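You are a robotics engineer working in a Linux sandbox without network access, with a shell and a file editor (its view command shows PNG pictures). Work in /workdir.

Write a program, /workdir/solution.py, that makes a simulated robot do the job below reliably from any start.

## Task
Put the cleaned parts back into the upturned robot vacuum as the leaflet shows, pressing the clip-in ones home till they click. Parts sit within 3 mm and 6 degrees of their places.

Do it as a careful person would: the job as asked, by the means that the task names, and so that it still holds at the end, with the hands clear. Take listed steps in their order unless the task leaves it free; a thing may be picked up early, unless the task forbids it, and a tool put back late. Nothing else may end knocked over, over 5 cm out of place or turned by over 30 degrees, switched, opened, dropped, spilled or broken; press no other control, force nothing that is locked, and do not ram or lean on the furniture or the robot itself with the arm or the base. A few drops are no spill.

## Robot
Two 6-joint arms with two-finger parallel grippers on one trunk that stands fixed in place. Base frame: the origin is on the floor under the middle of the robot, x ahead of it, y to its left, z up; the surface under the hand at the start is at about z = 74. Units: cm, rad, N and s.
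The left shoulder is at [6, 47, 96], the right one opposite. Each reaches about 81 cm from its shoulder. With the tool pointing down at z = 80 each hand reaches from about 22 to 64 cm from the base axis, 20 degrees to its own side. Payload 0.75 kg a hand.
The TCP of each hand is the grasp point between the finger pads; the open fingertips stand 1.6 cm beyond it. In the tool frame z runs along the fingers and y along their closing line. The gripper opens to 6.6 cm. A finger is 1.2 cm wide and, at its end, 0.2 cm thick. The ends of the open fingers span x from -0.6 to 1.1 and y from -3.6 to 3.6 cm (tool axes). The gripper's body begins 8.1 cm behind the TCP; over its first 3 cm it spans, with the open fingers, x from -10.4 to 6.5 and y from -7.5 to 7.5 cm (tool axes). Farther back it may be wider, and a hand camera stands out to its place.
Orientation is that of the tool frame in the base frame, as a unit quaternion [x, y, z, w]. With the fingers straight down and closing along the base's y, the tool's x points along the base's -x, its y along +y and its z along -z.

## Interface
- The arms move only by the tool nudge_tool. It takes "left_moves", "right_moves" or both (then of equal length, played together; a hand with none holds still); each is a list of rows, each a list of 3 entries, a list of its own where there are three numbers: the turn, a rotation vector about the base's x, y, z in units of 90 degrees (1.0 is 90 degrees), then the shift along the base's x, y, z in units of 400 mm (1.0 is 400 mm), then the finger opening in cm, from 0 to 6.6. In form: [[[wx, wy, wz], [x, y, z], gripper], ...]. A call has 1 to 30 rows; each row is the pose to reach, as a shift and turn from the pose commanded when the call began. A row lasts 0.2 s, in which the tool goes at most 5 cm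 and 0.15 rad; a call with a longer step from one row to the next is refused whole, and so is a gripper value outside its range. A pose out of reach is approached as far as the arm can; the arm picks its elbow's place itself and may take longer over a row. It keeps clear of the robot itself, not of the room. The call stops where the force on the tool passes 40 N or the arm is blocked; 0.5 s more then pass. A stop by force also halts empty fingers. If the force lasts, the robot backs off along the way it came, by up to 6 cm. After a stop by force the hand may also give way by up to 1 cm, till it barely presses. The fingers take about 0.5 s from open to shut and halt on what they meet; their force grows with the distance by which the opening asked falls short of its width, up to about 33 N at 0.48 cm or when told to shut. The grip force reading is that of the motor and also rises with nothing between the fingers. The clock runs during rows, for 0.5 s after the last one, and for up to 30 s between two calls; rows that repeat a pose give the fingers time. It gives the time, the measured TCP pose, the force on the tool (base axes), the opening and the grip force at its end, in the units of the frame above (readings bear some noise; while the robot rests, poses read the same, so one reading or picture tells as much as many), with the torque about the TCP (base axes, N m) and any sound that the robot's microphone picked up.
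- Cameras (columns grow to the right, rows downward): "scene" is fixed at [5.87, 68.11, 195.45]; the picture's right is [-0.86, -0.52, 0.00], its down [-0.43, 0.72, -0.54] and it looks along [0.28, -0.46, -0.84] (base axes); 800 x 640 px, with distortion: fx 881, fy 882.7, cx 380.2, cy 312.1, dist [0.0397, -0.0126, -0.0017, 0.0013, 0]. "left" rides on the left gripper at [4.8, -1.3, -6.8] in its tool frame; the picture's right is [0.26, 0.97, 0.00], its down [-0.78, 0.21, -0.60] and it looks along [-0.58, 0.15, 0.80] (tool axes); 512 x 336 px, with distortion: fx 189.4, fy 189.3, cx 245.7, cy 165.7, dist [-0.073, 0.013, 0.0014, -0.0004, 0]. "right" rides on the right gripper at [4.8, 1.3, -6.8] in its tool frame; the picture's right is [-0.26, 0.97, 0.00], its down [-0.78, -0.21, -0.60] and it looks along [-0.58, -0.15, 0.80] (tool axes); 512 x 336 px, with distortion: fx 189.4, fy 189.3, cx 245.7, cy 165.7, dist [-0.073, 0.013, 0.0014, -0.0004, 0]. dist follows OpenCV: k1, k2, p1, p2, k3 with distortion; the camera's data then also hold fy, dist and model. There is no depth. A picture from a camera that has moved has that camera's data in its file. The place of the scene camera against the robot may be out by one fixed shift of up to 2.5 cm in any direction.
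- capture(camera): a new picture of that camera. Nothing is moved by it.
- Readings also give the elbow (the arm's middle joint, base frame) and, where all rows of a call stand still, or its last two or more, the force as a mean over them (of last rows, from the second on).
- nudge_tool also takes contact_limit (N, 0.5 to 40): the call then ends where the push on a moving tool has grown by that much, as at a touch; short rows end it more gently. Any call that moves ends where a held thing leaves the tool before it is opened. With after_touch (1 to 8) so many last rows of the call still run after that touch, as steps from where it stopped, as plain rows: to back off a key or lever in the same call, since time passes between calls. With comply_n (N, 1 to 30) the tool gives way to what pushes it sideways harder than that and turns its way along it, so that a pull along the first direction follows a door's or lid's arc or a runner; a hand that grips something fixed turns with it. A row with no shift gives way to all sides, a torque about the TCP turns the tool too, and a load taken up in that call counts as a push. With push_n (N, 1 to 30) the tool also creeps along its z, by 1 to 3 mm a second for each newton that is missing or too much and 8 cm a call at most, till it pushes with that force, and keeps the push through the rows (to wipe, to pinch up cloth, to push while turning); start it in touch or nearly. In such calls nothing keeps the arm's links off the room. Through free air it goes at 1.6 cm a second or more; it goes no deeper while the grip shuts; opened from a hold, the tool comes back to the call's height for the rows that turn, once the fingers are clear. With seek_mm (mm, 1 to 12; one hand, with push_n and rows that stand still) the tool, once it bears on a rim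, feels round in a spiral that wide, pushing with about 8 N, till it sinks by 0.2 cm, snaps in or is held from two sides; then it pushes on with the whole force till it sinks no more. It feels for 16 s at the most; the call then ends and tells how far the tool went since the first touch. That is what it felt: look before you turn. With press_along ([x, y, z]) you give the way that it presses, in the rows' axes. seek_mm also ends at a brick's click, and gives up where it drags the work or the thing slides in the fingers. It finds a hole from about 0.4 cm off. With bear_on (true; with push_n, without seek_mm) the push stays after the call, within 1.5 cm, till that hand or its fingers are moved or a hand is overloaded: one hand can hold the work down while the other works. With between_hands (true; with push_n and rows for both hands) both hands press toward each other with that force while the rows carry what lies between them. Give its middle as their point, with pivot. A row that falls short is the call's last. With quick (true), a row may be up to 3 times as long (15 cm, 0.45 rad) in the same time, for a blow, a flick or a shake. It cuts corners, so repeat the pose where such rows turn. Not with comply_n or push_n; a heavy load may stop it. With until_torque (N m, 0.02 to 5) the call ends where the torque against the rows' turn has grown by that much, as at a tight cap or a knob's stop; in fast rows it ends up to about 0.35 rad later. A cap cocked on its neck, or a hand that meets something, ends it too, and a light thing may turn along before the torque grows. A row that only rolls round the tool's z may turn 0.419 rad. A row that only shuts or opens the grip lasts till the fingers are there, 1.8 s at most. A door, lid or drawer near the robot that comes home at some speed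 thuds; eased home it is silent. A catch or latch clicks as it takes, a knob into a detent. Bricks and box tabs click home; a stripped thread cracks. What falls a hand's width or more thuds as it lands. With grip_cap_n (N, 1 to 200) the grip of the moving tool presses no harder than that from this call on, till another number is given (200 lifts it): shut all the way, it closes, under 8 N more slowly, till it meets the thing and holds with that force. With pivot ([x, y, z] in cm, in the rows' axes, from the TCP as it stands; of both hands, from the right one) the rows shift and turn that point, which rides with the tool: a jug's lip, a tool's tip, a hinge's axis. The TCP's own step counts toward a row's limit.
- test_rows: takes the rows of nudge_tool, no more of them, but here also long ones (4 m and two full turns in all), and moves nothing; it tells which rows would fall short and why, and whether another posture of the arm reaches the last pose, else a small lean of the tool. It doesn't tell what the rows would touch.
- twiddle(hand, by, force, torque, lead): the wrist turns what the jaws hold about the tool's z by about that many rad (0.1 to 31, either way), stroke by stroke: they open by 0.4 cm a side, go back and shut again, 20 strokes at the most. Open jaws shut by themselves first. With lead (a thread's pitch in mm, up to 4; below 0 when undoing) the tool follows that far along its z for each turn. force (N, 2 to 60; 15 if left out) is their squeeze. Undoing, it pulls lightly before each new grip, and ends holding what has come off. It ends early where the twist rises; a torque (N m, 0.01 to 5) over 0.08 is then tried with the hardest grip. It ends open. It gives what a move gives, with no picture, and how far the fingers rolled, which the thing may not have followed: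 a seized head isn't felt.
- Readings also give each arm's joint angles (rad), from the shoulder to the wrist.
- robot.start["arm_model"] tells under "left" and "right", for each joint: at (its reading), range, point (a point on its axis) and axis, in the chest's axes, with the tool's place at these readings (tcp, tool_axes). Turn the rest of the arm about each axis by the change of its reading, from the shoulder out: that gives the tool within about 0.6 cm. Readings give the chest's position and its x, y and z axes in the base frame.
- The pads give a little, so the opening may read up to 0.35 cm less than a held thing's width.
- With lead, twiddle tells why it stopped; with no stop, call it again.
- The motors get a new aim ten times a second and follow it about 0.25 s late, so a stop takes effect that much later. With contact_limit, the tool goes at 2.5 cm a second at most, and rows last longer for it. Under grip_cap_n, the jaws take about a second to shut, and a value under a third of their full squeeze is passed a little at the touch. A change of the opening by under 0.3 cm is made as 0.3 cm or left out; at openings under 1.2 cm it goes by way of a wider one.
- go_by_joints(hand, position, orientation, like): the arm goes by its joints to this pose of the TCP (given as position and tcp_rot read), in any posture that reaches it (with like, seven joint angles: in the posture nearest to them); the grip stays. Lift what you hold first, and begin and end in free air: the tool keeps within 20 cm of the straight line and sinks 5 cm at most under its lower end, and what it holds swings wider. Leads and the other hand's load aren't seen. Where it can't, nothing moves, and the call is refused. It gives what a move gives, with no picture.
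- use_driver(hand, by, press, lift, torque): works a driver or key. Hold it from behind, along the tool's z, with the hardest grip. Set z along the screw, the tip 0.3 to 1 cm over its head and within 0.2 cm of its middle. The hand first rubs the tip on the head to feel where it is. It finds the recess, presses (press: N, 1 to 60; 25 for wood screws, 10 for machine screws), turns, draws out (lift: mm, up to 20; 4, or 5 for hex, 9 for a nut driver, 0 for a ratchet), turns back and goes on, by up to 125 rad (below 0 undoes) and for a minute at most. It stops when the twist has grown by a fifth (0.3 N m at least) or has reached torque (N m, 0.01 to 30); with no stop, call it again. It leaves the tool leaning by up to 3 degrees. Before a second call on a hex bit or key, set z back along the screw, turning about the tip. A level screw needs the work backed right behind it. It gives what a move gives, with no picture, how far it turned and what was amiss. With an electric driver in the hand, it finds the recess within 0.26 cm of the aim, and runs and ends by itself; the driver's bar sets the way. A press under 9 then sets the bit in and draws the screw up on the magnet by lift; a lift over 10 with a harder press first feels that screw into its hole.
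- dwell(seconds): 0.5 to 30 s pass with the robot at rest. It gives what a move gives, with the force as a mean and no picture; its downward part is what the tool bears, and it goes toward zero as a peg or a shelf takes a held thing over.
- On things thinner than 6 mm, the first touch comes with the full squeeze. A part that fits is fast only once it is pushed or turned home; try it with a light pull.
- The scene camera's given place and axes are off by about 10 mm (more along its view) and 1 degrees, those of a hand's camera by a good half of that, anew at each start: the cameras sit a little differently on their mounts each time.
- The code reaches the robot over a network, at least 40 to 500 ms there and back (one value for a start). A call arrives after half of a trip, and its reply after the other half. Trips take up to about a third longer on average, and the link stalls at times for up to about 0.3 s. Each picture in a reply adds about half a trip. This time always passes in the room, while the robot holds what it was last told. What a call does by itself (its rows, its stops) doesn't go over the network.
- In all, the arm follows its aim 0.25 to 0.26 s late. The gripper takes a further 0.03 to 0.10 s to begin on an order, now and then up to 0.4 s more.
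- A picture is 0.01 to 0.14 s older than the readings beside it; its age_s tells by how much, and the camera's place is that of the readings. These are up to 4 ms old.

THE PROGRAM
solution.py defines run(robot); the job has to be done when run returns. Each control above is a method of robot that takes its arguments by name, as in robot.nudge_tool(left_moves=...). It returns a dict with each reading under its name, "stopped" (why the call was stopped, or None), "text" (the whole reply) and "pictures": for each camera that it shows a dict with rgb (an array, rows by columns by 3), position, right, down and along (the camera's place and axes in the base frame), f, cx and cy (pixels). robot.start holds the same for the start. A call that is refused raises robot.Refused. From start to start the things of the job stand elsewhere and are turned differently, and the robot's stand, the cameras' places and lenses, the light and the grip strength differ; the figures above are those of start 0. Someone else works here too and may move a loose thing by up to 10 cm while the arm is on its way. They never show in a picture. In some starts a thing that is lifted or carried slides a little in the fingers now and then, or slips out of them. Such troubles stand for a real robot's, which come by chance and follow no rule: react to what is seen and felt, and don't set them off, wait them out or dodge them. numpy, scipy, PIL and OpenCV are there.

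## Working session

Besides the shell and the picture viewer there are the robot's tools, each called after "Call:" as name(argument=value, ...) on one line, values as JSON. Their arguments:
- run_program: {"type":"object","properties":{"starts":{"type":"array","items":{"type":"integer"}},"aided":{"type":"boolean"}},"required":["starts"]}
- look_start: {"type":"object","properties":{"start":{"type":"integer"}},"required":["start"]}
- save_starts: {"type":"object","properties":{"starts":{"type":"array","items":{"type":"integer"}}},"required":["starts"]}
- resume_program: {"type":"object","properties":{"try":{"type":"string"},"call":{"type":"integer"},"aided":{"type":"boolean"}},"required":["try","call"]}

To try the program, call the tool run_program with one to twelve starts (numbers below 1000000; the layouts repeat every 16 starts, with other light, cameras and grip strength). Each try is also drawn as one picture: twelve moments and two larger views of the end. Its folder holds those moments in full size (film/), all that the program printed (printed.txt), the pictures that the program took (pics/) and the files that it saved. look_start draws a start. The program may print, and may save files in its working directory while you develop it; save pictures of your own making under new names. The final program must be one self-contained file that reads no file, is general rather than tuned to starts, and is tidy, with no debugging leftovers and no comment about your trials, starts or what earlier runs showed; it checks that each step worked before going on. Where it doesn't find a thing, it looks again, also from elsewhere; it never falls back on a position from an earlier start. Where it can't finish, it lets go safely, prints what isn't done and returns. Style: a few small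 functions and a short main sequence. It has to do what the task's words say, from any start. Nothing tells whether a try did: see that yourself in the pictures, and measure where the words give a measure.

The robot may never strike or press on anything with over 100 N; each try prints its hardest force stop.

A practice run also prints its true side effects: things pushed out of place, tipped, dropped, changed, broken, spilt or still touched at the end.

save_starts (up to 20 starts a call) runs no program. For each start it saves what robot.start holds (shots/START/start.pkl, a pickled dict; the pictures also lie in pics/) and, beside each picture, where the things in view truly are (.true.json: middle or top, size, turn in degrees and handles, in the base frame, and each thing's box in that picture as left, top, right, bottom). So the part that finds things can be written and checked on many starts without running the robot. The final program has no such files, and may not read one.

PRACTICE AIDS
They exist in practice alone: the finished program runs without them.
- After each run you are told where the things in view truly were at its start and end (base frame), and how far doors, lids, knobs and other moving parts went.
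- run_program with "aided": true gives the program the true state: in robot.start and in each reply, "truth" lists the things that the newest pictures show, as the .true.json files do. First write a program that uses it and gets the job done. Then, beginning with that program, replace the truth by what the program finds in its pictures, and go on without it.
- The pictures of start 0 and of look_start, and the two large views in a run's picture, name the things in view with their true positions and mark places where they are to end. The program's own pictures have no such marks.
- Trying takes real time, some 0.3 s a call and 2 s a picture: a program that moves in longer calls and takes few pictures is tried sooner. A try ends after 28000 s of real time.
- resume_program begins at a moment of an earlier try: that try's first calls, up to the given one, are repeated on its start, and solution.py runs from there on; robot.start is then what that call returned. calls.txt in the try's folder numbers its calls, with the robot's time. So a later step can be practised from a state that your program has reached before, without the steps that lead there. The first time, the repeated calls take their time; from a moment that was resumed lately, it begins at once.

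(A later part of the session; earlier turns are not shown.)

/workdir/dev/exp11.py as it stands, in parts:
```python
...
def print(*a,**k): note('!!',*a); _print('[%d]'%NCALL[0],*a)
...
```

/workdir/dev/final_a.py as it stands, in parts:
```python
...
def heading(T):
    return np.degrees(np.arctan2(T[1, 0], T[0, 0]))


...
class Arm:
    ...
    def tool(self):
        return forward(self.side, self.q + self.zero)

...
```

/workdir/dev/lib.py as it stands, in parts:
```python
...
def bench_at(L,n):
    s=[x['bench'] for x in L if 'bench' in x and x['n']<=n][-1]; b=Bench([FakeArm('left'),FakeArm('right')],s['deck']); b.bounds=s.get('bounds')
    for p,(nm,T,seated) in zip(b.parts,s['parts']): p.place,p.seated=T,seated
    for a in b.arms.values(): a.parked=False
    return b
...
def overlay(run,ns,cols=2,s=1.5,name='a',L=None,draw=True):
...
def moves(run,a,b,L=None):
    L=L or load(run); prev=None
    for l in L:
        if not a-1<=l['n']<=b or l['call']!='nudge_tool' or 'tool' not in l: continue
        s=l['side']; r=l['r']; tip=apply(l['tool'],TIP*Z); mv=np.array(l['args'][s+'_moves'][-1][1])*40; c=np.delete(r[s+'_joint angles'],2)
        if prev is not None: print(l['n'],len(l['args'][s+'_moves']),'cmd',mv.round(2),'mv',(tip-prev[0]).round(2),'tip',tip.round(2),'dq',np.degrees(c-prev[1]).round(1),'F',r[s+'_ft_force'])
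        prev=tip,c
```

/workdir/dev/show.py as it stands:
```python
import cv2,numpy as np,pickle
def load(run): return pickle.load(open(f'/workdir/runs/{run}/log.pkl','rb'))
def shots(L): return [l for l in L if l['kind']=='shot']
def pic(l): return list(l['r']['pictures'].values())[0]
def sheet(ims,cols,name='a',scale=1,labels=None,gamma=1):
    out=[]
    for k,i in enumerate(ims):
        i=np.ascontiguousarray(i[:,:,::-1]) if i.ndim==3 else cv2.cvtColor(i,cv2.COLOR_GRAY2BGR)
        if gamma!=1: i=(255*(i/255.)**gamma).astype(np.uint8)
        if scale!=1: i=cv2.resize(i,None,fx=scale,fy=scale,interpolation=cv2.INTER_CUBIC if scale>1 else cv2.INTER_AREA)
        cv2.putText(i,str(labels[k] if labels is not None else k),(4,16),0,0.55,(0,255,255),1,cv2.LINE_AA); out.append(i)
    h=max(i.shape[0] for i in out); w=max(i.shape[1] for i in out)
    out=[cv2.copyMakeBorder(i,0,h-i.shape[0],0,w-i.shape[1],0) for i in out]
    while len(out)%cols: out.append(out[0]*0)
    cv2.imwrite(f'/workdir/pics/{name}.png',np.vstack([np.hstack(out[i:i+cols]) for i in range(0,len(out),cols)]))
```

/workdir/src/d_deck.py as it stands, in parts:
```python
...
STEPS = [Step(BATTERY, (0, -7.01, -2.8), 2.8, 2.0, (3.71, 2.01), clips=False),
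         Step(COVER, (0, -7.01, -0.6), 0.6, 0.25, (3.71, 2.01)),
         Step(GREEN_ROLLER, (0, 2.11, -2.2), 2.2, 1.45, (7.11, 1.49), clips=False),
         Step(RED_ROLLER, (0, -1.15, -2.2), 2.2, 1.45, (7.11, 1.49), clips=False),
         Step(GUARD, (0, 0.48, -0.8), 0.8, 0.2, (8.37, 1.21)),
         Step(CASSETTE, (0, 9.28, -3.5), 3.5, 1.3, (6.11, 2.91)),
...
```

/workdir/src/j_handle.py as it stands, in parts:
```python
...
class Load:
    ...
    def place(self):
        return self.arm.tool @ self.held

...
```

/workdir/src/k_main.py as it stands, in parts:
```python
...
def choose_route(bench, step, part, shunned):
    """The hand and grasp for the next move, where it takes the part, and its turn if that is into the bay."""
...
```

Call:
run_program(starts=[0,5,7,1,10,12], aided=true)

```text
start 0: the program ran to its end; ended at 3350 s after 1792 calls; force stops 0; side effects: none; picture: runs/024_start0/film.png
truly, at the start (base frame, cm): robot vacuum middle [42.3, -1.5, 77.9], turned -87.0 degrees; battery pack middle [31.6, 22.7, 75.0], turned -61.0 degrees; brush roller middle [31.4, -32.2, 75.4], turned -92.0 degrees; brush roller middle [37.0, -26.5, 75.4], turned -90.0 degrees; foam filter middle [67.3, -42.0, 74.6], turned 9.0 degrees; pleated filter middle [31.6, -52.1, 74.7], turned -48.0 degrees; battery cover middle [49.2, 39.7, 74.5], turned -89.0 degrees; drive wheel unit middle [52.5, 19.6, 76.7], turned -85.0 degrees; drive wheel unit middle [41.8, 22.1, 75.6], turned 86.0 degrees; swivel caster middle [39.1, 34.2, 75.7], turned 125.0 degrees; side brush middle [57.6, 28.0, 74.8], turned 88.0 degrees; side brush middle [55.7, 40.5, 74.8], turned -92.0 degrees; roller guard middle [49.2, -28.8, 75.2], turned -79.0 degrees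; dust cassette middle [72.2, -25.0, 76.0], turned 137.0 degrees; cassette lid middle [45.6, -49.5, 74.5], turned 121.0 degrees; leaflet middle [74.1, 28.9, 87.3], turned -93.0 degrees
truly, at the end (base frame, cm): robot vacuum middle [41.9, -2.6, 77.9], turned -91.0 degrees; brush roller middle [40.8, -2.5, 80.2], turned -91.0 degrees; brush roller middle [44.1, -2.6, 80.2], turned -91.0 degrees; battery cover middle [34.9, -2.5, 80.9], turned 89.0 degrees; drive wheel unit middle [42.6, 8.7, 80.8], turned 89.0 degrees; drive wheel unit middle [42.1, -13.9, 80.7], turned 88.0 degrees; swivel caster middle [29.5, -2.4, 81.3], turned 85.0 degrees; side brush middle [32.5, 6.6, 81.9], turned -91.0 degrees; side brush middle [32.1, -11.4, 81.9], turned -91.0 degrees; roller guard middle [42.4, -2.6, 81.5], turned 88.0 degrees; dust cassette middle [51.2, -2.8, 79.4], turned -91.0 degrees; cassette lid middle [51.2, -2.8, 81.3], turned -91.0 degrees
MODE {'drop': np.True_}
[116] a part is no longer in the fingers
[173] DONE battery pack
[195] a part is no longer in the fingers
[207] the fingers met something above the battery cover
[259] DONE battery cover
[286] a part is no longer in the fingers
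[344] DONE green roller
[369] a part is no longer in the fingers
[477] DONE red roller
[500] a part is no longer in the fingers
[565] DONE roller guard
[636] a part is no longer in the fingers
[704] DONE dust cassette
[778] the foam filter lies askew
[829] the foam filter was not found
[890] the foam filter was not found
[941] the foam filter was not found
[992] the foam filter was not found
[1043] the foam filter was not found
[1093] the foam filter was not found
[1144] the foam filter was not found
[1144] FAILED the foam filter could not be brought to its place
[1168] a part is no longer in the fingers
[1230] DONE pleated filter
[1252] a part is no longer in the fingers
[1307] DONE cassette lid
[1336] a part is no longer in the fingers
[1394] DONE swivel caster
[1462] a part is no longer in the fingers
[1543] DONE wheel unit
[1635] DONE wheel unit
[1660] a part is no longer in the fingers
[1730] DONE side brush
[1790] DONE side brush

start 5: the program ran to its end; ended at 2650 s after 1829 calls; force stops 0; side effects: none; picture: runs/024_start5/film.png
truly, at the start (base frame, cm): robot vacuum middle [47.3, -1.1, 77.9], turned -85.0 degrees; battery pack middle [46.4, 26.2, 75.0], turned -170.0 degrees; brush roller middle [35.1, -30.5, 75.4], turned -88.0 degrees; brush roller middle [41.4, -30.4, 75.4], turned -97.0 degrees; foam filter middle [34.0, -49.7, 74.6], turned 77.0 degrees; pleated filter middle [41.9, -46.5, 74.7], turned 122.0 degrees; battery cover middle [35.8, 31.9, 74.5], turned 6.0 degrees; drive wheel unit middle [56.2, 36.0, 75.6], turned 5.0 degrees; drive wheel unit middle [30.9, 44.0, 75.6], turned 146.0 degrees; swivel caster middle [52.6, 20.2, 75.7], turned -162.0 degrees; side brush middle [59.4, 24.3, 74.8], turned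 93.0 degrees; side brush middle [54.9, 46.0, 74.8], turned -175.0 degrees; roller guard middle [51.7, -30.7, 75.2], turned -93.0 degrees; dust cassette middle [67.3, -26.3, 76.0], turned -56.0 degrees; cassette lid middle [63.3, -43.6, 74.5], turned 83.0 degrees
truly, at the end (base frame, cm): robot vacuum middle [45.8, -4.2, 77.9], turned -95.0 degrees; brush roller middle [44.7, -4.1, 80.2], turned -95.0 degrees; brush roller middle [46.1, -21.3, 75.4], turned -170.0 degrees; battery cover middle [38.9, -3.7, 80.9], turned 85.0 degrees; drive wheel unit middle [47.3, 7.0, 80.8], turned 85.0 degrees; drive wheel unit middle [45.4, -15.5, 80.7], turned 85.0 degrees; swivel caster middle [33.5, -3.2, 81.3], turned -98.0 degrees; side brush middle [37.0, 5.5, 81.9], turned -95.0 degrees; side brush middle [35.5, -12.4, 81.9], turned 87.0 degrees; roller guard middle [46.3, -4.3, 81.5], turned -95.0 degrees; dust cassette middle [55.1, -5.0, 79.4], turned -95.0 degrees; cassette lid middle [55.1, -5.0, 81.3], turned 85.0 degrees
MODE {'drop': np.True_}
[115] a part is no longer in the fingers
[167] DONE battery pack
[188] a part is no longer in the fingers
[240] DONE battery cover
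[267] a part is no longer in the fingers
[361] the green roller has tipped in the fingers
[403] the green roller has tipped in the fingers
[452] the green roller has tipped in the fingers
[493] the green roller has tipped in the fingers
[536] the green roller has tipped in the fingers
[582] the green roller has tipped in the fingers
[622] the green roller has tipped in the fingers
[622] FAILED the green roller could not be brought to its place
[662] a part is no longer in the fingers
[713] DONE red roller
[736] a part is no longer in the fingers
[791] DONE roller guard
[842] a part is no longer in the fingers
[909] DONE dust cassette
[966] DONE foam filter
[988] a part is no longer in the fingers
[1037] DONE pleated filter
[1059] a part is no longer in the fingers
[1194] DONE cassette lid
[1222] a part is no longer in the fingers
[1357] DONE swivel caster
[1463] a part is no longer in the fingers
[1531] DONE wheel unit
[1681] DONE wheel unit
[1704] a part is no longer in the fingers
[1768] DONE side brush
[1827] DONE side brush

start 7: the program ran to its end; ended at 2493 s after 1782 calls; force stops 0; side effects: none; picture: runs/024_start7/film.png
truly, at the start (base frame, cm): robot vacuum middle [45.1, -7.0, 77.9], turned -90.0 degrees; battery pack middle [52.4, 26.0, 75.0], turned 15.0 degrees; brush roller middle [28.9, -37.0, 75.4], turned 90.0 degrees; brush roller middle [34.5, -33.5, 75.4], turned -95.0 degrees; foam filter middle [44.7, -53.7, 74.6], turned 50.0 degrees; pleated filter middle [55.2, -54.0, 74.7], turned 168.0 degrees; battery cover middle [42.0, 40.6, 74.5], turned 10.0 degrees; drive wheel unit middle [40.5, 13.2, 76.7], turned -64.0 degrees; drive wheel unit middle [42.5, 22.2, 75.6], turned -1.0 degrees; swivel caster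 middle [34.6, 29.9, 75.7], turned -131.0 degrees; side brush middle [55.1, 18.3, 74.8], turned -22.0 degrees; side brush middle [52.7, 37.3, 74.8], turned 51.0 degrees; roller guard middle [46.2, -39.0, 75.2], turned -98.0 degrees; dust cassette middle [69.7, -24.8, 76.0], turned -68.0 degrees; cassette lid middle [68.5, -47.2, 74.5], turned -62.0 degrees; leaflet middle [73.3, 18.8, 87.3], turned -94.0 degrees
truly, at the end (base frame, cm): robot vacuum middle [45.2, -6.8, 77.9], turned -89.0 degrees; brush roller middle [44.0, -6.8, 80.2], turned -90.0 degrees; brush roller middle [47.3, -6.8, 80.2], turned -89.0 degrees; battery cover middle [38.2, -7.3, 81.5], turned 91.0 degrees; drive wheel unit middle [45.5, 4.5, 80.7], turned 91.0 degrees; drive wheel unit middle [45.8, -18.1, 80.7], turned -89.0 degrees; swivel caster middle [32.8, -7.0, 81.3], turned 89.0 degrees; side brush middle [35.7, -15.9, 81.9], turned 91.0 degrees; side brush middle [35.5, 2.1, 81.9], turned -90.0 degrees; roller guard middle [45.7, -6.8, 81.5], turned 91.0 degrees; dust cassette middle [54.5, -6.7, 79.4], turned -89.0 degrees; cassette lid middle [54.5, -6.7, 81.5], turned 91.0 degrees
MODE {'drop': np.True_}
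[128] a part is no longer in the fingers
[231] DONE battery pack
[253] a part is no longer in the fingers
[500] the battery cover lies in its place, but was not felt to go home
[500] DONE battery cover
[525] a part is no longer in the fingers
[583] DONE green roller
[609] a part is no longer in the fingers
[667] DONE red roller
[691] a part is no longer in the fingers
[754] DONE roller guard
[784] a part is no longer in the fingers
[928] DONE dust cassette
[977] DONE foam filter
[1003] a part is no longer in the fingers
[1056] DONE pleated filter
[1084] a part is no longer in the fingers
[1187] the cassette lid does not go into its place
[1256] DONE cassette lid
[1283] a part is no longer in the fingers
[1349] DONE swivel caster
[1415] a part is no longer in the fingers
[1480] DONE wheel unit
[1570] DONE wheel unit
[1596] a part is no longer in the fingers
[1661] the side brush has turned on its stub
[1718] DONE side brush
[1780] DONE side brush

start 1: the program ran to its end; ended at 3083 s after 1900 calls; force stops 0; side effects: none; picture: runs/024_start1/film.png
truly, at the start (base frame, cm): robot vacuum middle [46.2, -8.4, 77.9], turned -89.0 degrees; battery pack middle [41.3, 14.5, 75.0], turned -124.0 degrees; brush roller middle [28.1, -36.5, 75.4], turned 105.0 degrees; brush roller middle [34.8, -33.7, 75.4], turned -86.0 degrees; foam filter middle [35.3, -52.6, 74.6], turned 18.0 degrees; pleated filter middle [47.0, -52.6, 74.7], turned -41.0 degrees; battery cover middle [32.7, 38.8, 74.5], turned 10.0 degrees; drive wheel unit middle [42.0, 25.1, 75.6], turned -141.0 degrees; drive wheel unit middle [47.6, 38.8, 75.6], turned -31.0 degrees; swivel caster middle [32.8, 27.9, 75.7], turned -37.0 degrees; side brush middle [56.2, 17.3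, 74.8], turned 81.0 degrees; side brush middle [56.1, 36.4, 74.8], turned 50.0 degrees; roller guard middle [43.9, -35.9, 75.2], turned -101.0 degrees; dust cassette middle [62.6, -32.1, 76.0], turned -157.0 degrees; cassette lid middle [57.5, -51.2, 74.5], turned 109.0 degrees; leaflet middle [74.0, 22.0, 87.3], turned -90.0 degrees
truly, at the end (base frame, cm): 
MODE {'drop': np.False_}
[237] DONE battery pack
[692] FAILED the battery cover could not be brought to its place
[769] DONE green roller
[823] DONE red roller
[881] DONE roller guard
[944] DONE dust cassette
[1006] DONE foam filter
[1130] DONE pleated filter
[1235] the cassette lid lies in its place, but was not felt to go home
[1235] DONE cassette lid
[1420] DONE swivel caster
[1533] DONE wheel unit
[1560] a part is no longer in the fingers
[1695] DONE wheel unit
[1834] DONE side brush
[1898] DONE side brush

start 10: the program ran to its end; ended at 2755 s after 1825 calls; force stops 0; side effects: none; picture: runs/024_start10/film.png
truly, at the start (base frame, cm): robot vacuum middle [40.3, -12.0, 77.9], turned -85.0 degrees; battery pack middle [26.7, 11.1, 75.0], turned -82.0 degrees; brush roller middle [24.2, -50.6, 75.4], turned 70.0 degrees; brush roller middle [31.2, -47.0, 75.4], turned -90.0 degrees; foam filter middle [25.7, -65.9, 74.6], turned 160.0 degrees; pleated filter middle [38.3, -60.2, 74.7], turned -85.0 degrees; battery cover middle [34.8, 21.0, 74.5], turned 162.0 degrees; drive wheel unit middle [49.5, 12.3, 75.6], turned -160.0 degrees; drive wheel unit middle [28.3, 32.4, 75.6], turned -50.0 degrees; swivel caster middle [41.7, 8.8, 75.7], turned -85.0 degrees; side brush middle [21.6, 11.7, 74.8], turned -90.0 degrees; side brush middle [47.3, 37.7, 74.8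], turned -38.0 degrees; roller guard middle [41.6, -43.2, 75.2], turned -114.0 degrees; dust cassette middle [61.9, -44.0, 76.0], turned 39.0 degrees; cassette lid middle [53.0, -60.9, 74.5], turned -164.0 degrees; leaflet middle [69.0, 17.0, 87.3], turned -90.0 degrees
truly, at the end (base frame, cm): robot vacuum middle [40.4, -12.0, 77.9], turned -85.0 degrees; brush roller middle [39.2, -12.0, 80.2], turned -85.0 degrees; brush roller middle [42.5, -11.9, 80.2], turned -85.0 degrees; battery cover middle [33.3, -12.7, 81.5], turned -85.0 degrees; drive wheel unit middle [39.9, -0.7, 80.8], turned -85.0 degrees; drive wheel unit middle [41.8, -23.2, 80.7], turned 96.0 degrees; swivel caster middle [28.0, -13.1, 81.3], turned -88.0 degrees; side brush middle [31.6, -21.8, 81.9], turned -85.0 degrees; side brush middle [30.0, -3.9, 81.9], turned 95.0 degrees; roller guard middle [40.9, -12.0, 81.5], turned 95.0 degrees; dust cassette middle [49.6, -11.2, 79.4], turned -85.0 degrees; cassette lid middle [49.4, -10.8, 81.9], turned -85.0 degrees
MODE {'drop': np.False_}
[264] DONE battery pack
[382] the battery cover lies in its place, but was not felt to go home
[382] DONE battery cover
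[447] DONE green roller
[504] DONE red roller
[562] DONE roller guard
[628] DONE dust cassette
[679] DONE foam filter
[777] DONE pleated filter
[906] the cassette lid lies askew
[940] the cassette lid lies askew
[960] a part is no longer in the fingers
[977] the cassette lid lies askew
[1043] the cassette lid lies askew
[1094] the cassette lid was not found
[1145] the cassette lid was not found
[1196] the cassette lid was not found
[1196] FAILED the cassette lid could not be brought to its place
[1349] DONE swivel caster
[1466] DONE wheel unit
[1578] DONE wheel unit
[1581] upset no route to upset it
[1656] DONE side brush
[1823] DONE side brush

start 12: the program ran to its end; ended at 2748 s after 1808 calls; force stops 0; side effects: none; picture: runs/024_start12/film.png
truly, at the start (base frame, cm): robot vacuum middle [48.5, -10.4, 77.9], turned -90.0 degrees; battery pack middle [35.8, 9.8, 75.0], turned 11.0 degrees; brush roller middle [32.7, -40.5, 75.4], turned -87.0 degrees; brush roller middle [39.3, -43.3, 75.4], turned -91.0 degrees; foam filter middle [45.5, -56.7, 74.6], turned -83.0 degrees; pleated filter middle [42.3, -66.7, 74.7], turned 74.0 degrees; battery cover middle [36.1, 23.2, 74.5], turned -163.0 degrees; drive wheel unit middle [47.2, 35.1, 75.6], turned 112.0 degrees; drive wheel unit middle [51.3, 11.3, 75.6], turned -48.0 degrees; swivel caster middle [54.3, 24.9, 75.7], turned 4.0 degrees; side brush middle [62.9, 15.0, 74.8], turned -170.0 degrees; side brush middle [61.3, 22.9, 74.8], turned 125.0 degrees; roller guard middle [49.2, -40.1, 75.2], turned -72.0 degrees; dust cassette middle [60.3, -35.6, 76.0], turned -85.0 degrees; cassette lid middle [71.9, -58.5, 74.5], turned 62.0 degrees
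truly, at the end (base frame, cm): robot vacuum middle [48.5, -10.4, 77.9], turned -90.0 degrees; battery pack middle [41.5, -10.3, 79.2], turned -90.0 degrees; brush roller middle [47.4, -10.4, 80.2], turned -91.0 degrees; brush roller middle [50.7, -10.4, 80.2], turned -90.0 degrees; battery cover middle [33.8, 2.7, 74.5], turned 62.0 degrees; drive wheel unit middle [49.0, 0.9, 80.8], turned 90.0 degrees; drive wheel unit middle [49.0, -21.7, 80.7], turned -91.0 degrees; swivel caster middle [36.1, -10.4, 81.3], turned -92.0 degrees; side brush middle [39.0, -1.4, 81.9], turned 89.0 degrees; side brush middle [38.9, -19.4, 81.9], turned -90.0 degrees; roller guard middle [49.0, -10.4, 81.5], turned -90.0 degrees; dust cassette middle [57.8, -10.4, 79.4], turned -90.0 degrees; cassette lid middle [57.8, -10.4, 81.3], turned 90.0 degrees
MODE {'drop': np.False_}
[150] the fingers met something above the battery pack
[201] DONE battery pack
[613] FAILED the battery cover could not be brought to its place
[667] DONE green roller
[726] DONE red roller
[784] DONE roller guard
[873] DONE dust cassette
[965] DONE foam filter
[1098] DONE pleated filter
[1101] upset no route to upset it
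[1168] DONE cassette lid
[1236] a part is no longer in the fingers
[1324] DONE swivel caster
[1480] DONE wheel unit
[1587] DONE wheel unit
[1740] DONE side brush
[1806] DONE side brush
```

```bash
cd /workdir/runs; show(){ awk -v a=$2 -v b=$3 '{n=substr($1,2,length($1)-2)+0; if(n>=a&&n<=b) print}' $1/trace.txt | cut -c1-230; }; show 024_start0 704 832; echo; show 024_start12 201 330
```

```text
[704] press n22 HOME clicked True
[704] !! DONE dust cassette
[707] locate n3 foam filter at [ 67.67 -42.73 73.78] up 1.00 TRUE ([67.3, -42.0, 74.6], 0)
[707] choose_route n0 foam filter right w4.6 tilt -24/-25 turn 180 from [ 68. -43.] to [52. -4.]
[716] approach n7 [0.02 0. 0.02] rot [0.2 0.9 0.4]
[720] lower n4 above 0.06 off [ 0.02 -0.12] rot [0.2 0. 0.1] F [-2.1 -0.2 1.9]
[723] check n0 q0.78 w2.92 held [-0.09 0.06 0.23] [-0.4 -2.1 0.1]
[723] pick n16 True w2.92 up None
[726] check n0 q0.64 w2.89 held [-0.09 0.06 0.23] [-0.4 -2.1 0.1]
[726] find_deck_again n0 q0.70 a87 d [ 0.34 -0.39 0.1 ] | rel [-0.43 0.88 7.07] [-1.5 1.8 0.3] TRUE deck xy [ 2.9 10.2] foot 4.2 yaw -180 tilt 1
[732] approach n6 [-0.04 -0.01 -0.02] rot [-0.2 0.6 -0.2]
[736] lower n4 above -0.00 off [ 0. -0.02] rot [ 0. 0.1 -0.3] F [3.6 3.9 1. ]
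[737] check n0 q0.22 w2.89 held [-0.09 0.06 0.23] [-0.4 -2.1 0.1]
[737] find_deck_again n0 q0.73 a64 d [-0.13 0.07 -0.05] | rel [0.08 0.01 3.44] [-0.0 0.3 0.1] TRUE deck xy [3.3 9.3] foot 0.4 yaw -180 tilt 2
[768] approach n26 [-0. 0.04 0.22] rot [0.1 0.1 0.1]
[772] lower n4 above 1.40 off [0.07 0.12] rot [ 0.7 -0.6 0.1] F [ 0.3 8.1 10.6]
[773] lean n1 -3.5 tip [52.18 -4.69 79.76] F [-1.7 4.7 13.2]
[774] lean n1 3.5 tip [52.18 -4.69 79.78] F [ 5.5 11.4 10.3]
[775] press n35 NOT HOME clicked False
[778] find_deck_again n0 q0.65 a185 d [ 1.09 -0.18 -0.13]
[778] lies_in_bay n3 LOST TRUE deck xy [3.1 9.2] foot -3.2 yaw -180 tilt 0 vac [41.9, -2.6] -91.0
[778] !! the foam filter lies askew
[780] take_stock n0 missing ['foam filter']
[786] take_stock n0 missing ['foam filter']
[829] take_stock n0 missing ['foam filter']
[829] survey n43 deck [42.51 -2.97 80.9 ] -91.9
[829] !! the foam filter was not found
[831] take_stock n0 missing ['foam filter']

[201] press n14 HOME clicked False
[201] !! DONE battery pack
[205] locate n4 battery cover at [36.19 23.17 73.89] up 1.00 TRUE ([36.1, 23.2, 74.5], 0)
[205] UPSET battery cover 1 left -50 55
[214] approach n6 [ 0.02 -0.01 0.12] rot [ 0.2 0.6 -0.2]
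[218] lower n4 above -0.07 off [-0.02 -0.02] rot [ 0.1 0.7 -0.4] F [-6.2 2. 2.9]
[221] check n0 q0.49 w4.90 held [-0.27 0.0 -0.18] [-0.7 -4.4 0.3]
[221] pick n16 True w4.90 up None
[224] check n0 q0.78 w4.90 held [-0.22 0.0 0.07] [-0.6 0.9 0.3]
[229] approach n5 [-0.07 0.17 0.14] rot [-0.3 -0. 0.1]
[233] lower n4 above 0.03 off [ 0.01 -0.05] rot [0. 0.1 0.2] F [-2.8 6.1 4. ]
[239] locate n3 battery cover at [33.66 16.2 73.51] up 1.00 TRUE ([33.6, 16.1, 74.5], 180)
[239] choose_route n0 NONE battery cover at [33.66 16.2 73.51]
[246] approach n6 [-0.09 0.05 0. ] rot [0.4 0.3 0.3]
[249] lower n3 above 1.27 off [ 0.06 -0.13] rot [0.5 0.5 0.4] F [-1.5 2.2 5.1]
[251] drag n12 battery cover by [-1.22 -6.89 0. ] TRUE deck xy [-20.5 -15.2] foot -7.0 yaw 152 tilt 180 vac [48.5, -10.4] -90.0
[253] locate n2 battery cover at [33.32 10.01 73.5 ] up 1.00 TRUE ([33.6, 16.1, 74.5], 180)
[253] choose_route n0 NONE battery cover at [33.32 10.01 73.5 ]
[260] approach n6 [-0.06 -0.08 0.1 ] rot [ 0. 0.1 -0.1]
[263] lower n3 above 1.30 off [-0.02 -0.16] rot [-0.5 -0.1 -0.3] F [ 2.3 -4.5 6.7]
[265] drag n12 battery cover by [-0.69 -3.94 0. ] TRUE deck xy [-17.7 -15.3] foot -7.0 yaw 152 tilt 180 vac [48.5, -10.4] -90.0
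[267] locate n2 battery cover at [33.26 7.38 73.49] up 1.00 TRUE ([33.2, 7.3, 74.5], 180)
[267] choose_route n0 NONE battery cover at [33.26 7.38 73.49]
[274] approach n6 [-0.1 -0. 0.07] rot [-0.1 -0.1 -0.2]
[277] lower n3 above 1.34 off [-0.02 -0.06] rot [-0.2 -0.2 -0.3] F [ 0.2 -1.5 7.7]
[279] drag n12 battery cover by [-0.69 -3.94 0. ] TRUE deck xy [-15. -15.] foot -7.0 yaw 153 tilt 180 vac [48.5, -10.4] -90.0
[281] locate n2 battery cover at [33.46 4.51 73.5 ] up 1.00 TRUE ([33.2, 7.3, 74.5], 180)
[281] choose_route n0 NONE battery cover at [33.46 4.51 73.5 ]
[288] approach n6 [-0.06 0.01 0.09] rot [-0. -0.1 -0.3]
[291] lower n3 above 1.30 off [-0.04 -0.04] rot [-0.2 -0.2 -0.4] F [-2.1 1.9 4.6]
[293] drag n12 battery cover by [-0.69 3.94 0. ] TRUE deck xy [-18.3 -15.6] foot -7.0 yaw 153 tilt 180 vac [48.5, -10.4] -90.0
[295] locate n2 battery cover at [32.93 7.88 73.51] up 1.00 TRUE ([32.9, 7.9, 74.5], 180)
[295] choose_route n0 NONE battery cover at [32.93 7.88 73.51]
[303] approach n7 [ 0.02 0.01 -0.07] rot [ 0.4 0.3 -0. ]
[305] lower n2 above 1.33 off [ 0.11 -0.16] rot [ 0.1 0. -0.1] F [0.2 1.8 1.9]
[307] drag n12 battery cover by [3.76 1.37 0. ] TRUE deck xy [-18.5 -13. ] foot -7.0 yaw 152 tilt 180 vac [48.5, -10.4] -90.0
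[309] locate n2 battery cover at [35.56 8.2 73.49] up 1.00 TRUE ([32.9, 7.9, 74.5], 180)
[309] choose_route n0 NONE battery cover at [35.56 8.2 73.49]
[316] approach n6 [ 0.04 -0. 0.02] rot [0.6 0. 0.3]
[319] lower n3 above 1.31 off [ 0.1 -0.13] rot [ 0.6 -0.1 0.2] F [-3.2 5.8 2. ]
[321] drag n12 battery cover by [-3.06 -2.57 0. ] TRUE deck xy [-16.1 -15.1] foot -7.0 yaw 152 tilt 180 vac [48.5, -10.4] -90.0
[323] locate n2 battery cover at [33.39 5.71 73.52] up 1.00 TRUE ([33.4, 5.7, 74.5], 180)
[323] choose_route n0 NONE battery cover at [33.39 5.71 73.52]
[330] approach n6 [0.05 0.03 0.12] rot [ 0.3 0. -0.1]
```

```bash
cd /workdir/runs; show(){ awk -v a=$2 -v b=$3 '{n=substr($1,2,length($1)-2)+0; if(n>=a&&n<=b) print}' $1/trace.txt | cut -c1-200; }; show 024_start5 255 455; cd ../dev; python3 - <<'E'
from lib import *
overlay('024_start0',[726,737,778],cols=2,s=1.6,name='a')
E
```

```text
[260] lower n8 above -0.09 off [-0.03 -0.05] rot [ 0. -0.2 -0.5] F [-0.1 -0.2 1.9]
[263] check n0 q0.95 w2.55 held [-0.05 0.03 -0.04] [-0.0 -0.3 -0.1]
[263] pick n19 True w2.55 up None
[264] DROP green roller from [ 47.68 -21.55  88.5 ]
[267] !! a part is no longer in the fingers
[269] take_stock n0 missing ['green roller']
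[275] take_stock n0 missing ['green roller']
[317] survey n42 deck [47.39 -1.08 81.14] -85.1
[317] locate n50 green roller at [ 48.06 -21.06 74.11] up 1.00 TRUE None
[317] choose_route n0 green roller right w2.6 tilt 45/45 turn 0 from [ 48. -21.] to [49. -1.]
[320] find_again n0 NOT FOUND
[320] pick n3 False w6.60 up None
[323] locate n3 green roller at [ 48.77 -21.24 74.01] up 1.00 TRUE None
[323] choose_route n0 NONE green roller at [ 48.77 -21.24 74.01]
[332] approach n8 [ 0.23 -0.14 0.15] rot [ 0.1 -0.7 -0.9]
[335] lower n3 above 1.38 off [ 0.22 -0.22] rot [-0.1 -0.6 -1.5] F [ 0.8 -5.5 9.2]
[337] drag n14 green roller by [-5.36 -4.5 0. ] TRUE deck xy [18.4 -6.7] foot -7.1 yaw -56 tilt 34 vac [47.3, -1.1] -85.0
[339] locate n2 green roller at [ 42.59 -19. 73.89] up 1.00 TRUE None
[339] choose_route n0 green roller right w2.6 tilt -10/-10 turn 0 from [ 43. -19.] to [49. -1.]
[347] approach n6 [-0.03 -0.04 0.04] rot [ 0.1 -0.1 -0.4]
[355] lower n8 above 0.03 off [-0.03 0.04] rot [ 0.1 -0.2 -0.5] F [0. 0. 2.6]
[358] check n0 q0.38 w2.67 held [-0.01 -0.0 0.0] [-0.1 0.1 -0.4]
[358] pick n19 True w2.67 up None
[361] check n0 q0.60 w2.67 held [-0.27 0.0 0.24] [0.0 -26.4 -0.3]
[361] find_deck_again n0 q0.74 a184 d [-0.04 0.03 -0.09] | rel [-0.98 0.19 6.34] [-1.1 26.7 -0.7] TRUE deck xy [0.3 2.6] foot 1.8 yaw -4 tilt 32
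[361] !! the green roller has tipped in the fingers
[364] check n0 q0.64 w2.67 held [0.13 -0.0 -0.81] [0.0 -38.5 -0.3]
[370] approach n6 [0.04 0.01 0.12] rot [-0.7 0.7 -0.3]
[374] lower n4 above 0.32 off [0.15 0.05] rot [-0.2 0. -0.4] F [-0.3 -1.6 2.4]
[379] locate n2 green roller at [ 42.03 -20.36 74.06] up 1.00 TRUE None
[379] choose_route n0 green roller right w2.6 tilt -11/-10 turn 0 from [ 42. -20.] to [50. -1.]
[381] pick n2 False w6.57 up 1.0
[381] choose_route n0 green roller right w2.6 tilt -12/-10 turn 0 from [ 43. -19.] to [50. -1.]
[388] approach n5 [-0.04 -0.03 0.13] rot [ 0.3 -0. -0.3]
[397] lower n9 above -0.08 off [-0.05 0.01] rot [-0.1 0.5 -0.2] F [-4. -3.8 2.3]
[400] check n0 q0.54 w2.70 held [-0.13 0.0 -0.44] [0.3 -17.9 -0.2]
[400] pick n19 True w2.70 up None
[403] check n0 q0.85 w2.70 held [0.04 -0.01 -0.86] [0.3 -33.2 -0.1]
[403] find_deck_again n0 q0.82 a186 d [-0.01 0. 0.06] | rel [1.77 -2.44 5.64] [-0.8 16.2 -0.5] TRUE deck xy [ 2.2 -0.2] foot 1.5 yaw -2 tilt 14
[403] !! the green roller has tipped in the fingers
[406] check n0 q0.97 w2.70 held [0.04 -0.01 -0.86] [0.3 -33.2 -0.1]
[419] approach n13 [0.05 0.05 0.21] rot [ 0.1 0.1 -0.6]
[424] lower n5 above 0.31 off [0.14 0.12] rot [ 0.1 0.3 -0.5] F [-8.3 -4. 9.4]
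[429] locate n2 green roller at [ 43.17 -19.46 74.13] up 1.00 TRUE None
[429] choose_route n0 green roller right w2.6 tilt -13/-10 turn 0 from [ 43. -19.] to [50. -1.]
[437] approach n6 [-0.02 -0.07 -0.02] rot [-0.4 0.4 0. ]
[446] lower n9 above 0.03 off [ 0.02 -0.04] rot [-0.5 0.5 -0. ] F [-0.9 -1.5 2.5]
[449] check n0 q0.55 w2.67 held [-0.01 0.01 -0.41] [-0.0 -17.4 -0.1]
[449] pick n20 True w2.67 up None
[452] check n0 q0.80 w2.67 held [0.09 -0.01 -0.79] [-0.0 -34.1 -0.0]
[452] find_deck_again n0 q0.82 a175 d [-0. -0.01 0.01] | rel [1.52 -2.38 5.69] [-1.3 16.9 -0.3] TRUE deck xy [ 2. -0.2] foot 1.5 yaw -2 tilt 14
[452] !! the green roller has tipped in the fingers
[455] check n0 q0.97 w2.67 held [0.09 -0.01 -0.79] [-0.0 -34.1 -0.0]
```

View /workdir/pics/a.png

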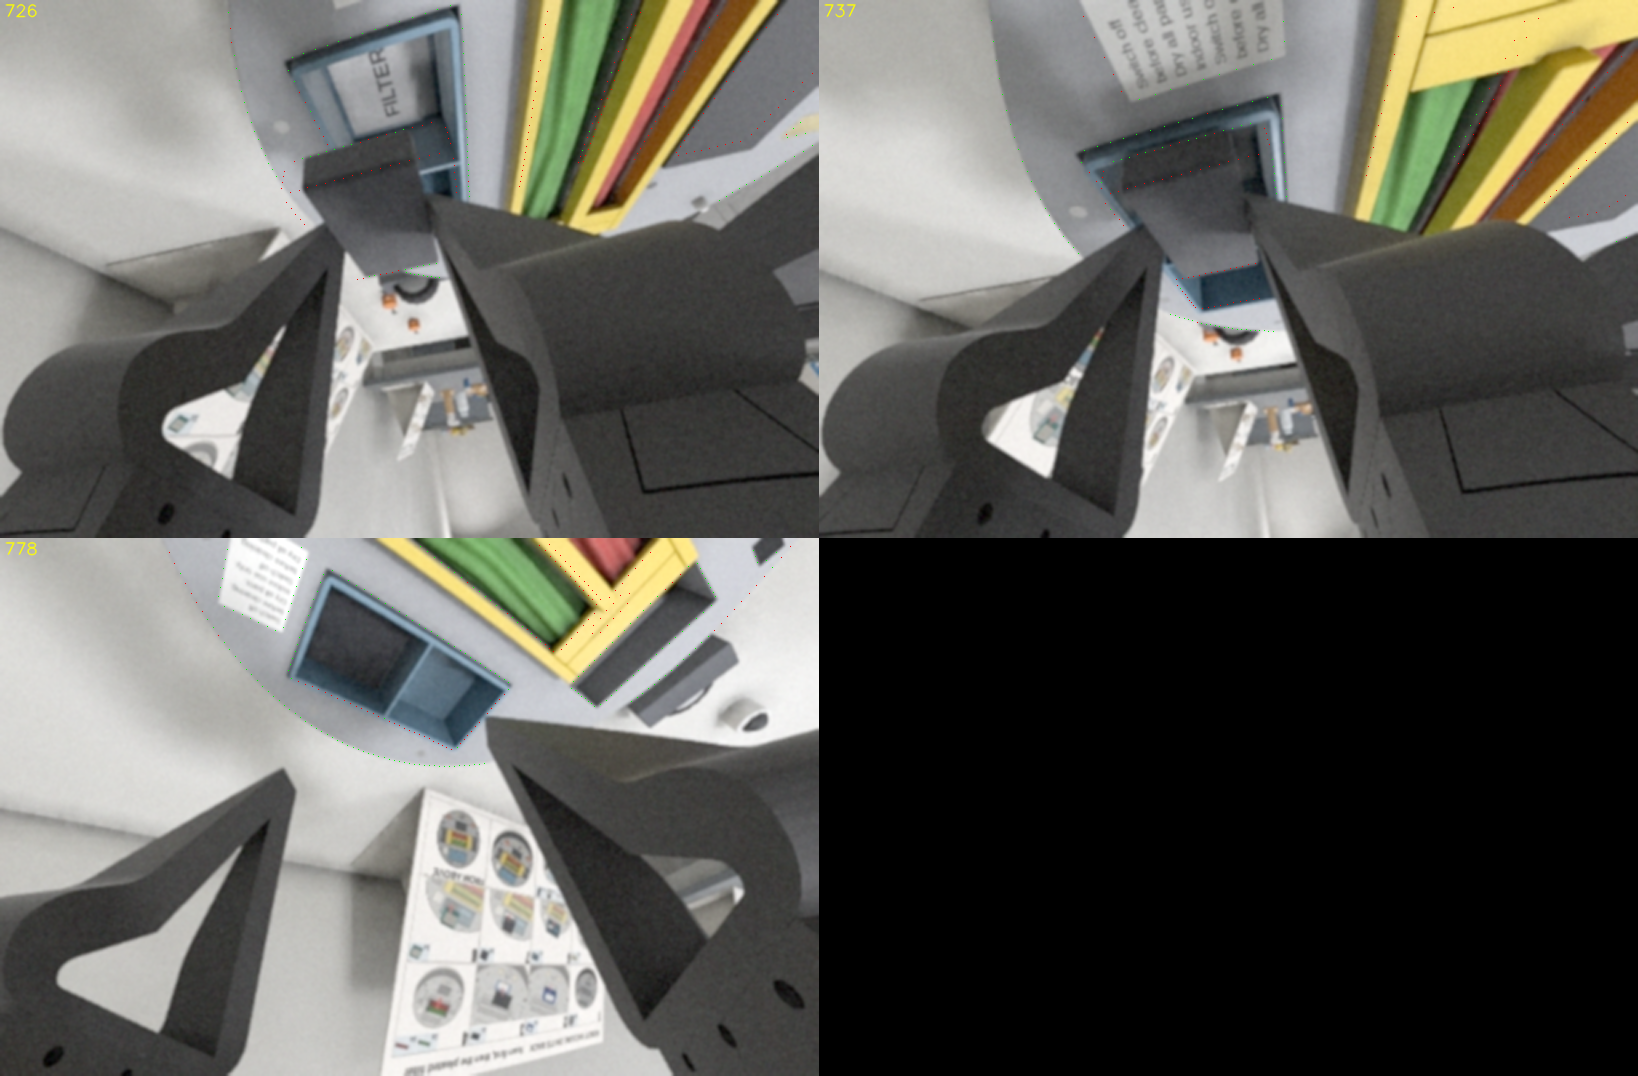

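```bash
cd /workdir/dev; python3 - <<'E'
from lib import *
L=load('024_start0')
moves('024_start0',736,777,L)
for l in L:
    if 700<l['n']<790 and l['call']=='capture':
        print(l['n'],[(t['name'][:8],t['centre'],t['yaw']) for t in l['r']['truth'] if t['name'] in('robot vacuum','foam filter','dust cassette')])
E
grep -h -A6 "foam filter right\|foam filter left" ../runs/02[012]_start*/trace.txt 2>/dev/null | head -0; for f in ../runs/0{18,19,20,24}_start*/trace.txt; do awk '/choose_route n0 foam/{f=1} f&&/approach/{a=$3} f&&/lower/{l=$5} f&&/press n/{print FILENAME,$3,$4,a,l; exit}' $f; done
```

```text
736 2 cmd [-0.14  0.06  0.02] mv [-0.02 -0.02 -0.11] tip [52.02 -4.68 82.26] dq [ 0.   0.1  0.2  0.  -0.1  0. ] F [3.6, 3.9, 1.0]
738 4 cmd [0. 0. 0.] mv [ 0.03  0.04 -0.04] tip [52.06 -4.64 82.22] dq [ 0.   0.   0.1  0.1 -0.2  0. ] F [3.8, 3.5, 1.9]
739 5 cmd [0.23 0.17 2.76] mv [-0.26 -0.1   0.91] tip [51.79 -4.74 83.13] dq [ 0.   0.  -2.  -0.2  3.2  0.8] F [-2.6, 0.1, -3.8]
740 3 cmd [ 0.01 -0.02  2.5 ] mv [0.04 0.02 2.39] tip [51.84 -4.72 85.52] dq [ 0.  -1.1 -2.4 -0.5  3.3  1.6] F [-0.5, 0.1, -2.7]
742 13 cmd [ 0.11  0.24 -3.53] mv [ 0.71 -0.27  0.7 ] tip [52.54 -4.99 86.22] dq [  6.1  -0.7  -1.9 -20.7   0.1 148.4] F [1.7, 1.6, 2.4]
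743 8 cmd [-0.52  0.21 -4.84] mv [-0.92  0.62 -5.44] tip [51.62 -4.37 80.78] dq [  0.6  -1.   13.2   1.2 -15.2   1. ] F [2.8, 4.1, 1.7]
744 2 cmd [ 0.57 -0.05 -0.02] mv [ 0.34 -0.31 -0.05] tip [51.96 -4.68 80.73] dq [-0.5  0.5 -0.8  0.1  0.7 -0.5] F [-8.6, -6.3, 0.9]
745 2 cmd [ 0.23 -0.04 -0.38] mv [ 0.08  0.1  -0.19] tip [52.04 -4.58 80.54] dq [ 0.   0.3 -0.3  0.1 -0.2 -0.2] F [-8.2, -7.2, 1.9]
746 2 cmd [ 0.23 -0.19 -0.4 ] mv [ 0.1   0.15 -0.25] tip [52.13 -4.42 80.3 ] dq [ 0.   0.4 -0.3  0.2 -0.3 -0.4] F [-8.3, -5.9, 2.3]
747 2 cmd [ 0.01 -0.47  0.01] mv [ 0.09 -0.02 -0.2 ] tip [52.22 -4.44 80.1 ] dq [-0.1 -0.1  0.7  0.3 -1.3 -0.3] F [7.0, 9.8, 3.2]
748 2 cmd [ 0.1  -0.31 -0.18] mv [-0.   -0.03 -0.04] tip [52.22 -4.47 80.06] dq [-0.1 -0.2  0.5  0.1 -0.6 -0.3] F [6.9, 10.8, 3.8]
749 2 cmd [ 0.11 -0.29 -0.17] mv [-0.02  0.01 -0.06] tip [52.2  -4.47 80.  ] dq [ 0.  -0.2  0.6  0.2 -0.6 -0.4] F [6.6, 10.4, 3.7]
750 2 cmd [ 0.12 -0.29 -0.14] mv [-0.   -0.08  0.01] tip [52.2  -4.54 80.02] dq [-0.1 -0.4  0.8  0.2 -0.7 -0.4] F [6.3, 12.1, 3.2]
751 2 cmd [ 0.12 -0.23 -0.14] mv [-0.   -0.02 -0.01] tip [52.2  -4.56 80.01] dq [-0.1  0.   0.1  0.1  0.  -0.3] F [6.5, 11.1, 4.2]
752 2 cmd [ 0.11 -0.22 -0.17] mv [-0.01  0.01 -0.04] tip [52.19 -4.55 79.96] dq [ 0.  -0.1  0.2  0.2 -0.4 -0.2] F [6.3, 10.9, 4.4]
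753 2 cmd [ 0.14 -0.22 -0.08] mv [ 0.15 -0.11  0.08] tip [52.34 -4.67 80.05] dq [-0.2 -0.2  0.2  0.1 -0.2 -0.3] F [6.5, 11.2, 6.1]
754 2 cmd [-0.02 -0.1  -0.16] mv [ 0.01 -0.01 -0.02] tip [52.35 -4.68 80.03] dq [ 0.   0.   0.2  0.  -0.3 -0.1] F [6.0, 11.5, 5.7]
755 2 cmd [-0.03 -0.09 -0.15] mv [-0.   -0.01 -0.01] tip [52.35 -4.68 80.02] dq [ 0.  -0.2  0.5  0.1 -0.5 -0.1] F [5.8, 11.0, 6.6]
756 9 cmd [-0.49  0.16  0.63] mv [-0.13 -0.84  0.72] tip [52.22 -5.53 80.74] dq [-0.2 -0.3 -1.6 -1.4  4.4  3.3] F [-3.1, 0.6, 6.3]
757 2 cmd [0.12 0.9  0.11] mv [ 0.31  0.3  -0.22] tip [52.53 -5.22 80.52] dq [ 0.1  1.7 -2.8 -0.1  1.6  0.1] F [-7.4, -3.2, 5.3]
758 2 cmd [-0.23  0.26 -0.54] mv [-0.25  0.43 -0.37] tip [52.28 -4.79 80.15] dq [ 0.5  0.5 -0.3 -0.3 -0.4  0.5] F [-5.4, -2.4, 5.0]
759 2 cmd [ 0.03 -0.   -0.2 ] mv [ 0.07  0.08 -0.08] tip [52.35 -4.71 80.07] dq [ 0.   0.1  0.   0.  -0.3  0.1] F [-4.3, -0.3, 5.9]
760 2 cmd [-0.26 -0.21  0.03] mv [-0.31  0.26 -0.25] tip [52.03 -4.45 79.82] dq [ 0.4 -0.1  0.8  0.  -0.9  0. ] F [5.7, 11.2, 5.5]
761 2 cmd [ 0.44 -0.5   0.02] mv [-0.05  0.02 -0.02] tip [51.98 -4.43 79.8 ] dq [ 0.   0.   0.   0.2  0.  -0.3] F [3.9, 8.4, 4.4]
762 2 cmd [ 0.33 -0.4  -0.08] mv [ 0.13 -0.16  0.11] tip [52.12 -4.59 79.92] dq [-0.3 -0.4  0.6  0.2 -0.4 -0.6] F [5.1, 12.3, 6.9]
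763 2 cmd [ 0.12 -0.17 -0.17] mv [ 0.18 -0.08  0.02] tip [52.29 -4.67 79.94] dq [-0.1  0.   0.   0.1 -0.3 -0.3] F [1.3, 7.4, 6.0]
764 2 cmd [ 0.04 -0.16 -0.09] mv [ 0.05  0.02 -0.02] tip [52.35 -4.64 79.92] dq [-0.1  0.   0.1  0.1 -0.3 -0.1] F [4.6, 10.6, 7.2]
765 2 cmd [-0.03 -0.14 -0.07] mv [-0.02 -0.01 -0.02] tip [52.33 -4.65 79.9 ] dq [ 0.  -0.1  0.3  0.1 -0.2 -0.1] F [5.3, 12.6, 7.7]
766 2 cmd [-0.01 -0.1  -0.03] mv [ 0.   -0.07  0.01] tip [52.33 -4.72 79.92] dq [ 0.  -0.2  0.2  0.  -0.1 -0.1] F [5.6, 12.2, 8.1]
767 2 cmd [-0.   -0.05 -0.08] mv [-0.01 -0.04  0.01] tip [52.32 -4.76 79.93] dq [-0.1 -0.2  0.4  0.  -0.4 -0.1] F [5.4, 11.8, 8.1]
768 2 cmd [ 0.   -0.05 -0.1 ] mv [-0.02 -0.02  0.02] tip [52.3  -4.78 79.95] dq [ 0.  -0.1  0.2  0.  -0.1  0. ] F [2.1, 9.3, 7.7]
769 2 cmd [-0.28  0.16 -0.68] mv [ 0.15  0.12 -0.11] tip [52.46 -4.66 79.83] dq [ 0.   0.   0.5  0.  -1.2  0. ] F [4.8, 10.9, 9.2]
770 2 cmd [-0.09 -0.08 -0.18] mv [-0.03 -0.03 -0.01] tip [52.42 -4.69 79.83] dq [ 0.  -0.2  0.5  0.  -0.5  0. ] F [5.2, 12.2, 10.2]
771 2 cmd [ 0.    0.   -0.35] mv [ 0.07  0.09 -0.1 ] tip [52.5  -4.6  79.73] dq [ 0.   0.   0.3  0.  -0.7  0. ] F [5.4, 12.0, 12.4]
772 2 cmd [0.  0.  0.6] mv [-0.12 -0.1   0.07] tip [52.37 -4.7  79.8 ] dq [ 0.  -0.2  0.1  0.   0.5  0. ] F [0.3, 8.1, 10.6]
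773 3 cmd [-0.26 -0.25 -0.73] mv [-0.19  0.01 -0.03] tip [52.18 -4.69 79.76] dq [ 0.1 -0.1  0.2  0.3  0.2  0. ] F [-1.7, 4.7, 13.2]
774 3 cmd [0.26 0.25 0.72] mv [-0.    0.    0.01] tip [52.18 -4.69 79.78] dq [ 0.  -0.1  0.3  0.  -0.4  0. ] F [5.5, 11.4, 10.3]
775 7 cmd [0.33 0.25 5.74] mv [ 0.76 -3.05  1.69] tip [52.94 -7.74 81.47] dq [-2.3 -1.1 -2.2 -0.7  8.   0. ] F [1.6, 1.3, -3.0]
777 1 cmd [0. 0. 0.] mv [-1.75  1.86  8.9 ] tip [51.18 -5.88 90.37] dq [  1.2  -3.5 -10.7   3.5  14.9 -92. ] F [-4.2, -3.9, 0.0]
707 [('robot va', [42.0, -1.7, 77.9], -88.0), ('foam fil', [67.3, -42.0, 74.6], 9.0), ('dust cas', [51.3, -1.3, 79.4], -88.0)]
709 [('robot va', [42.0, -1.7, 77.9], -88.0), ('foam fil', [67.3, -42.0, 74.6], 9.0), ('dust cas', [51.3, -1.3, 79.4], -88.0)]
723 [('robot va', [42.0, -1.7, 77.9], -88.0), ('foam fil', [66.9, -42.2, 76.5], 9.0), ('dust cas', [51.3, -1.3, 79.4], -88.0)]
726 [('robot va', [42.0, -1.7, 77.9], -88.0), ('foam fil', [52.3, -4.2, 85.9], 92.0), ('dust cas', [51.3, -1.3, 79.4], -88.0)]
737 [('robot va', [42.0, -1.7, 77.9], -88.0), ('foam fil', [51.4, -4.7, 82.1], 92.0), ('dust cas', [51.3, -1.3, 79.4], -88.0)]
778 [('robot va', [41.9, -2.6, 77.9], -91.0), ('foam fil', [51.0, -5.9, 78.5], 89.0), ('dust cas', [51.2, -2.9, 79.4], -91.0)]
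780 [('robot va', [41.9, -2.6, 77.9], -91.0), ('foam fil', [51.0, -5.9, 78.5], 89.0), ('dust cas', [51.2, -2.9, 79.4], -91.0)]
782 [('robot va', [41.9, -2.6, 77.9], -91.0), ('foam fil', [51.0, -5.9, 78.5], 89.0), ('dust cas', [51.2, -2.9, 79.4], -91.0)]
784 [('robot va', [41.9, -2.6, 77.9], -91.0), ('foam fil', [51.0, -5.9, 78.5], 89.0), ('dust cas', [51.2, -2.9, 79.4], -91.0)]
786 [('robot va', [41.9, -2.6, 77.9], -91.0), ('foam fil', [51.0, -5.9, 78.5], 89.0), ('dust cas', [51.2, -2.9, 79.4], -91.0)]
789 [('robot va', [41.9, -2.6, 77.9], -91.0), ('foam fil', [51.0, -5.9, 78.5], 89.0), ('dust cas', [51.2, -2.9, 79.4], -91.0)]
../runs/018_start101/trace.txt n14 HOME n7 0.67
../runs/018_start107/trace.txt n12 HOME n6 0.70
../runs/018_start108/trace.txt n16 HOME n7 0.61
../runs/018_start110/trace.txt n17 HOME n8 0.71
../runs/018_start111/trace.txt n16 HOME n6 1.24
../runs/018_start114/trace.txt n13 HOME n7 0.97
../runs/020_start100/trace.txt n14 HOME n5 0.60
../runs/020_start102/trace.txt n15 HOME n5 0.61
../runs/020_start103/trace.txt n17 HOME n7 0.51
../runs/020_start104/trace.txt n14 HOME n6 0.53
../runs/020_start105/trace.txt n13 HOME n5 0.55
../runs/020_start109/trace.txt n14 HOME n6 0.64
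../runs/024_start0/trace.txt n35 NOT n26 1.40
../runs/024_start1/trace.txt n17 HOME n6 0.48
../runs/024_start10/trace.txt n15 HOME n8 0.49
../runs/024_start12/trace.txt n15 HOME n5 0.60
../runs/024_start5/trace.txt n16 HOME n10 0.78
../runs/024_start7/trace.txt n15 HOME n5 0.72
```

```bash
cd /workdir/dev; python3 - <<'E'
from lib import *
L=load('024_start5')
overlay('024_start5',[263,341,358,361,383,400],cols=2,s=1.5,name='a',L=L)
for n in (245,339,381,429):
    b=bench_at(L,n); p=b.parts[2]; m=choose_route(b,STEPS[2],p,[]); print(n,p.place[:3,3],heading(p.place),m[0],m[1].tool[:3,3],m[1].rough)
E
```

```text
245 [ 41.617 -30.359  74.083] -96.8531236915224 right [ 3.637 -0.     2.684] False
339 [ 42.59  -18.998  73.893] -136.32971412152008 right [4.953 0.    2.618] False
381 [ 42.871 -19.443  73.996] -140.7961963182467 right [4.953 0.    2.618] False
429 [ 43.173 -19.459  74.134] -142.70105536456938 right [4.953 0.    2.618] False
```

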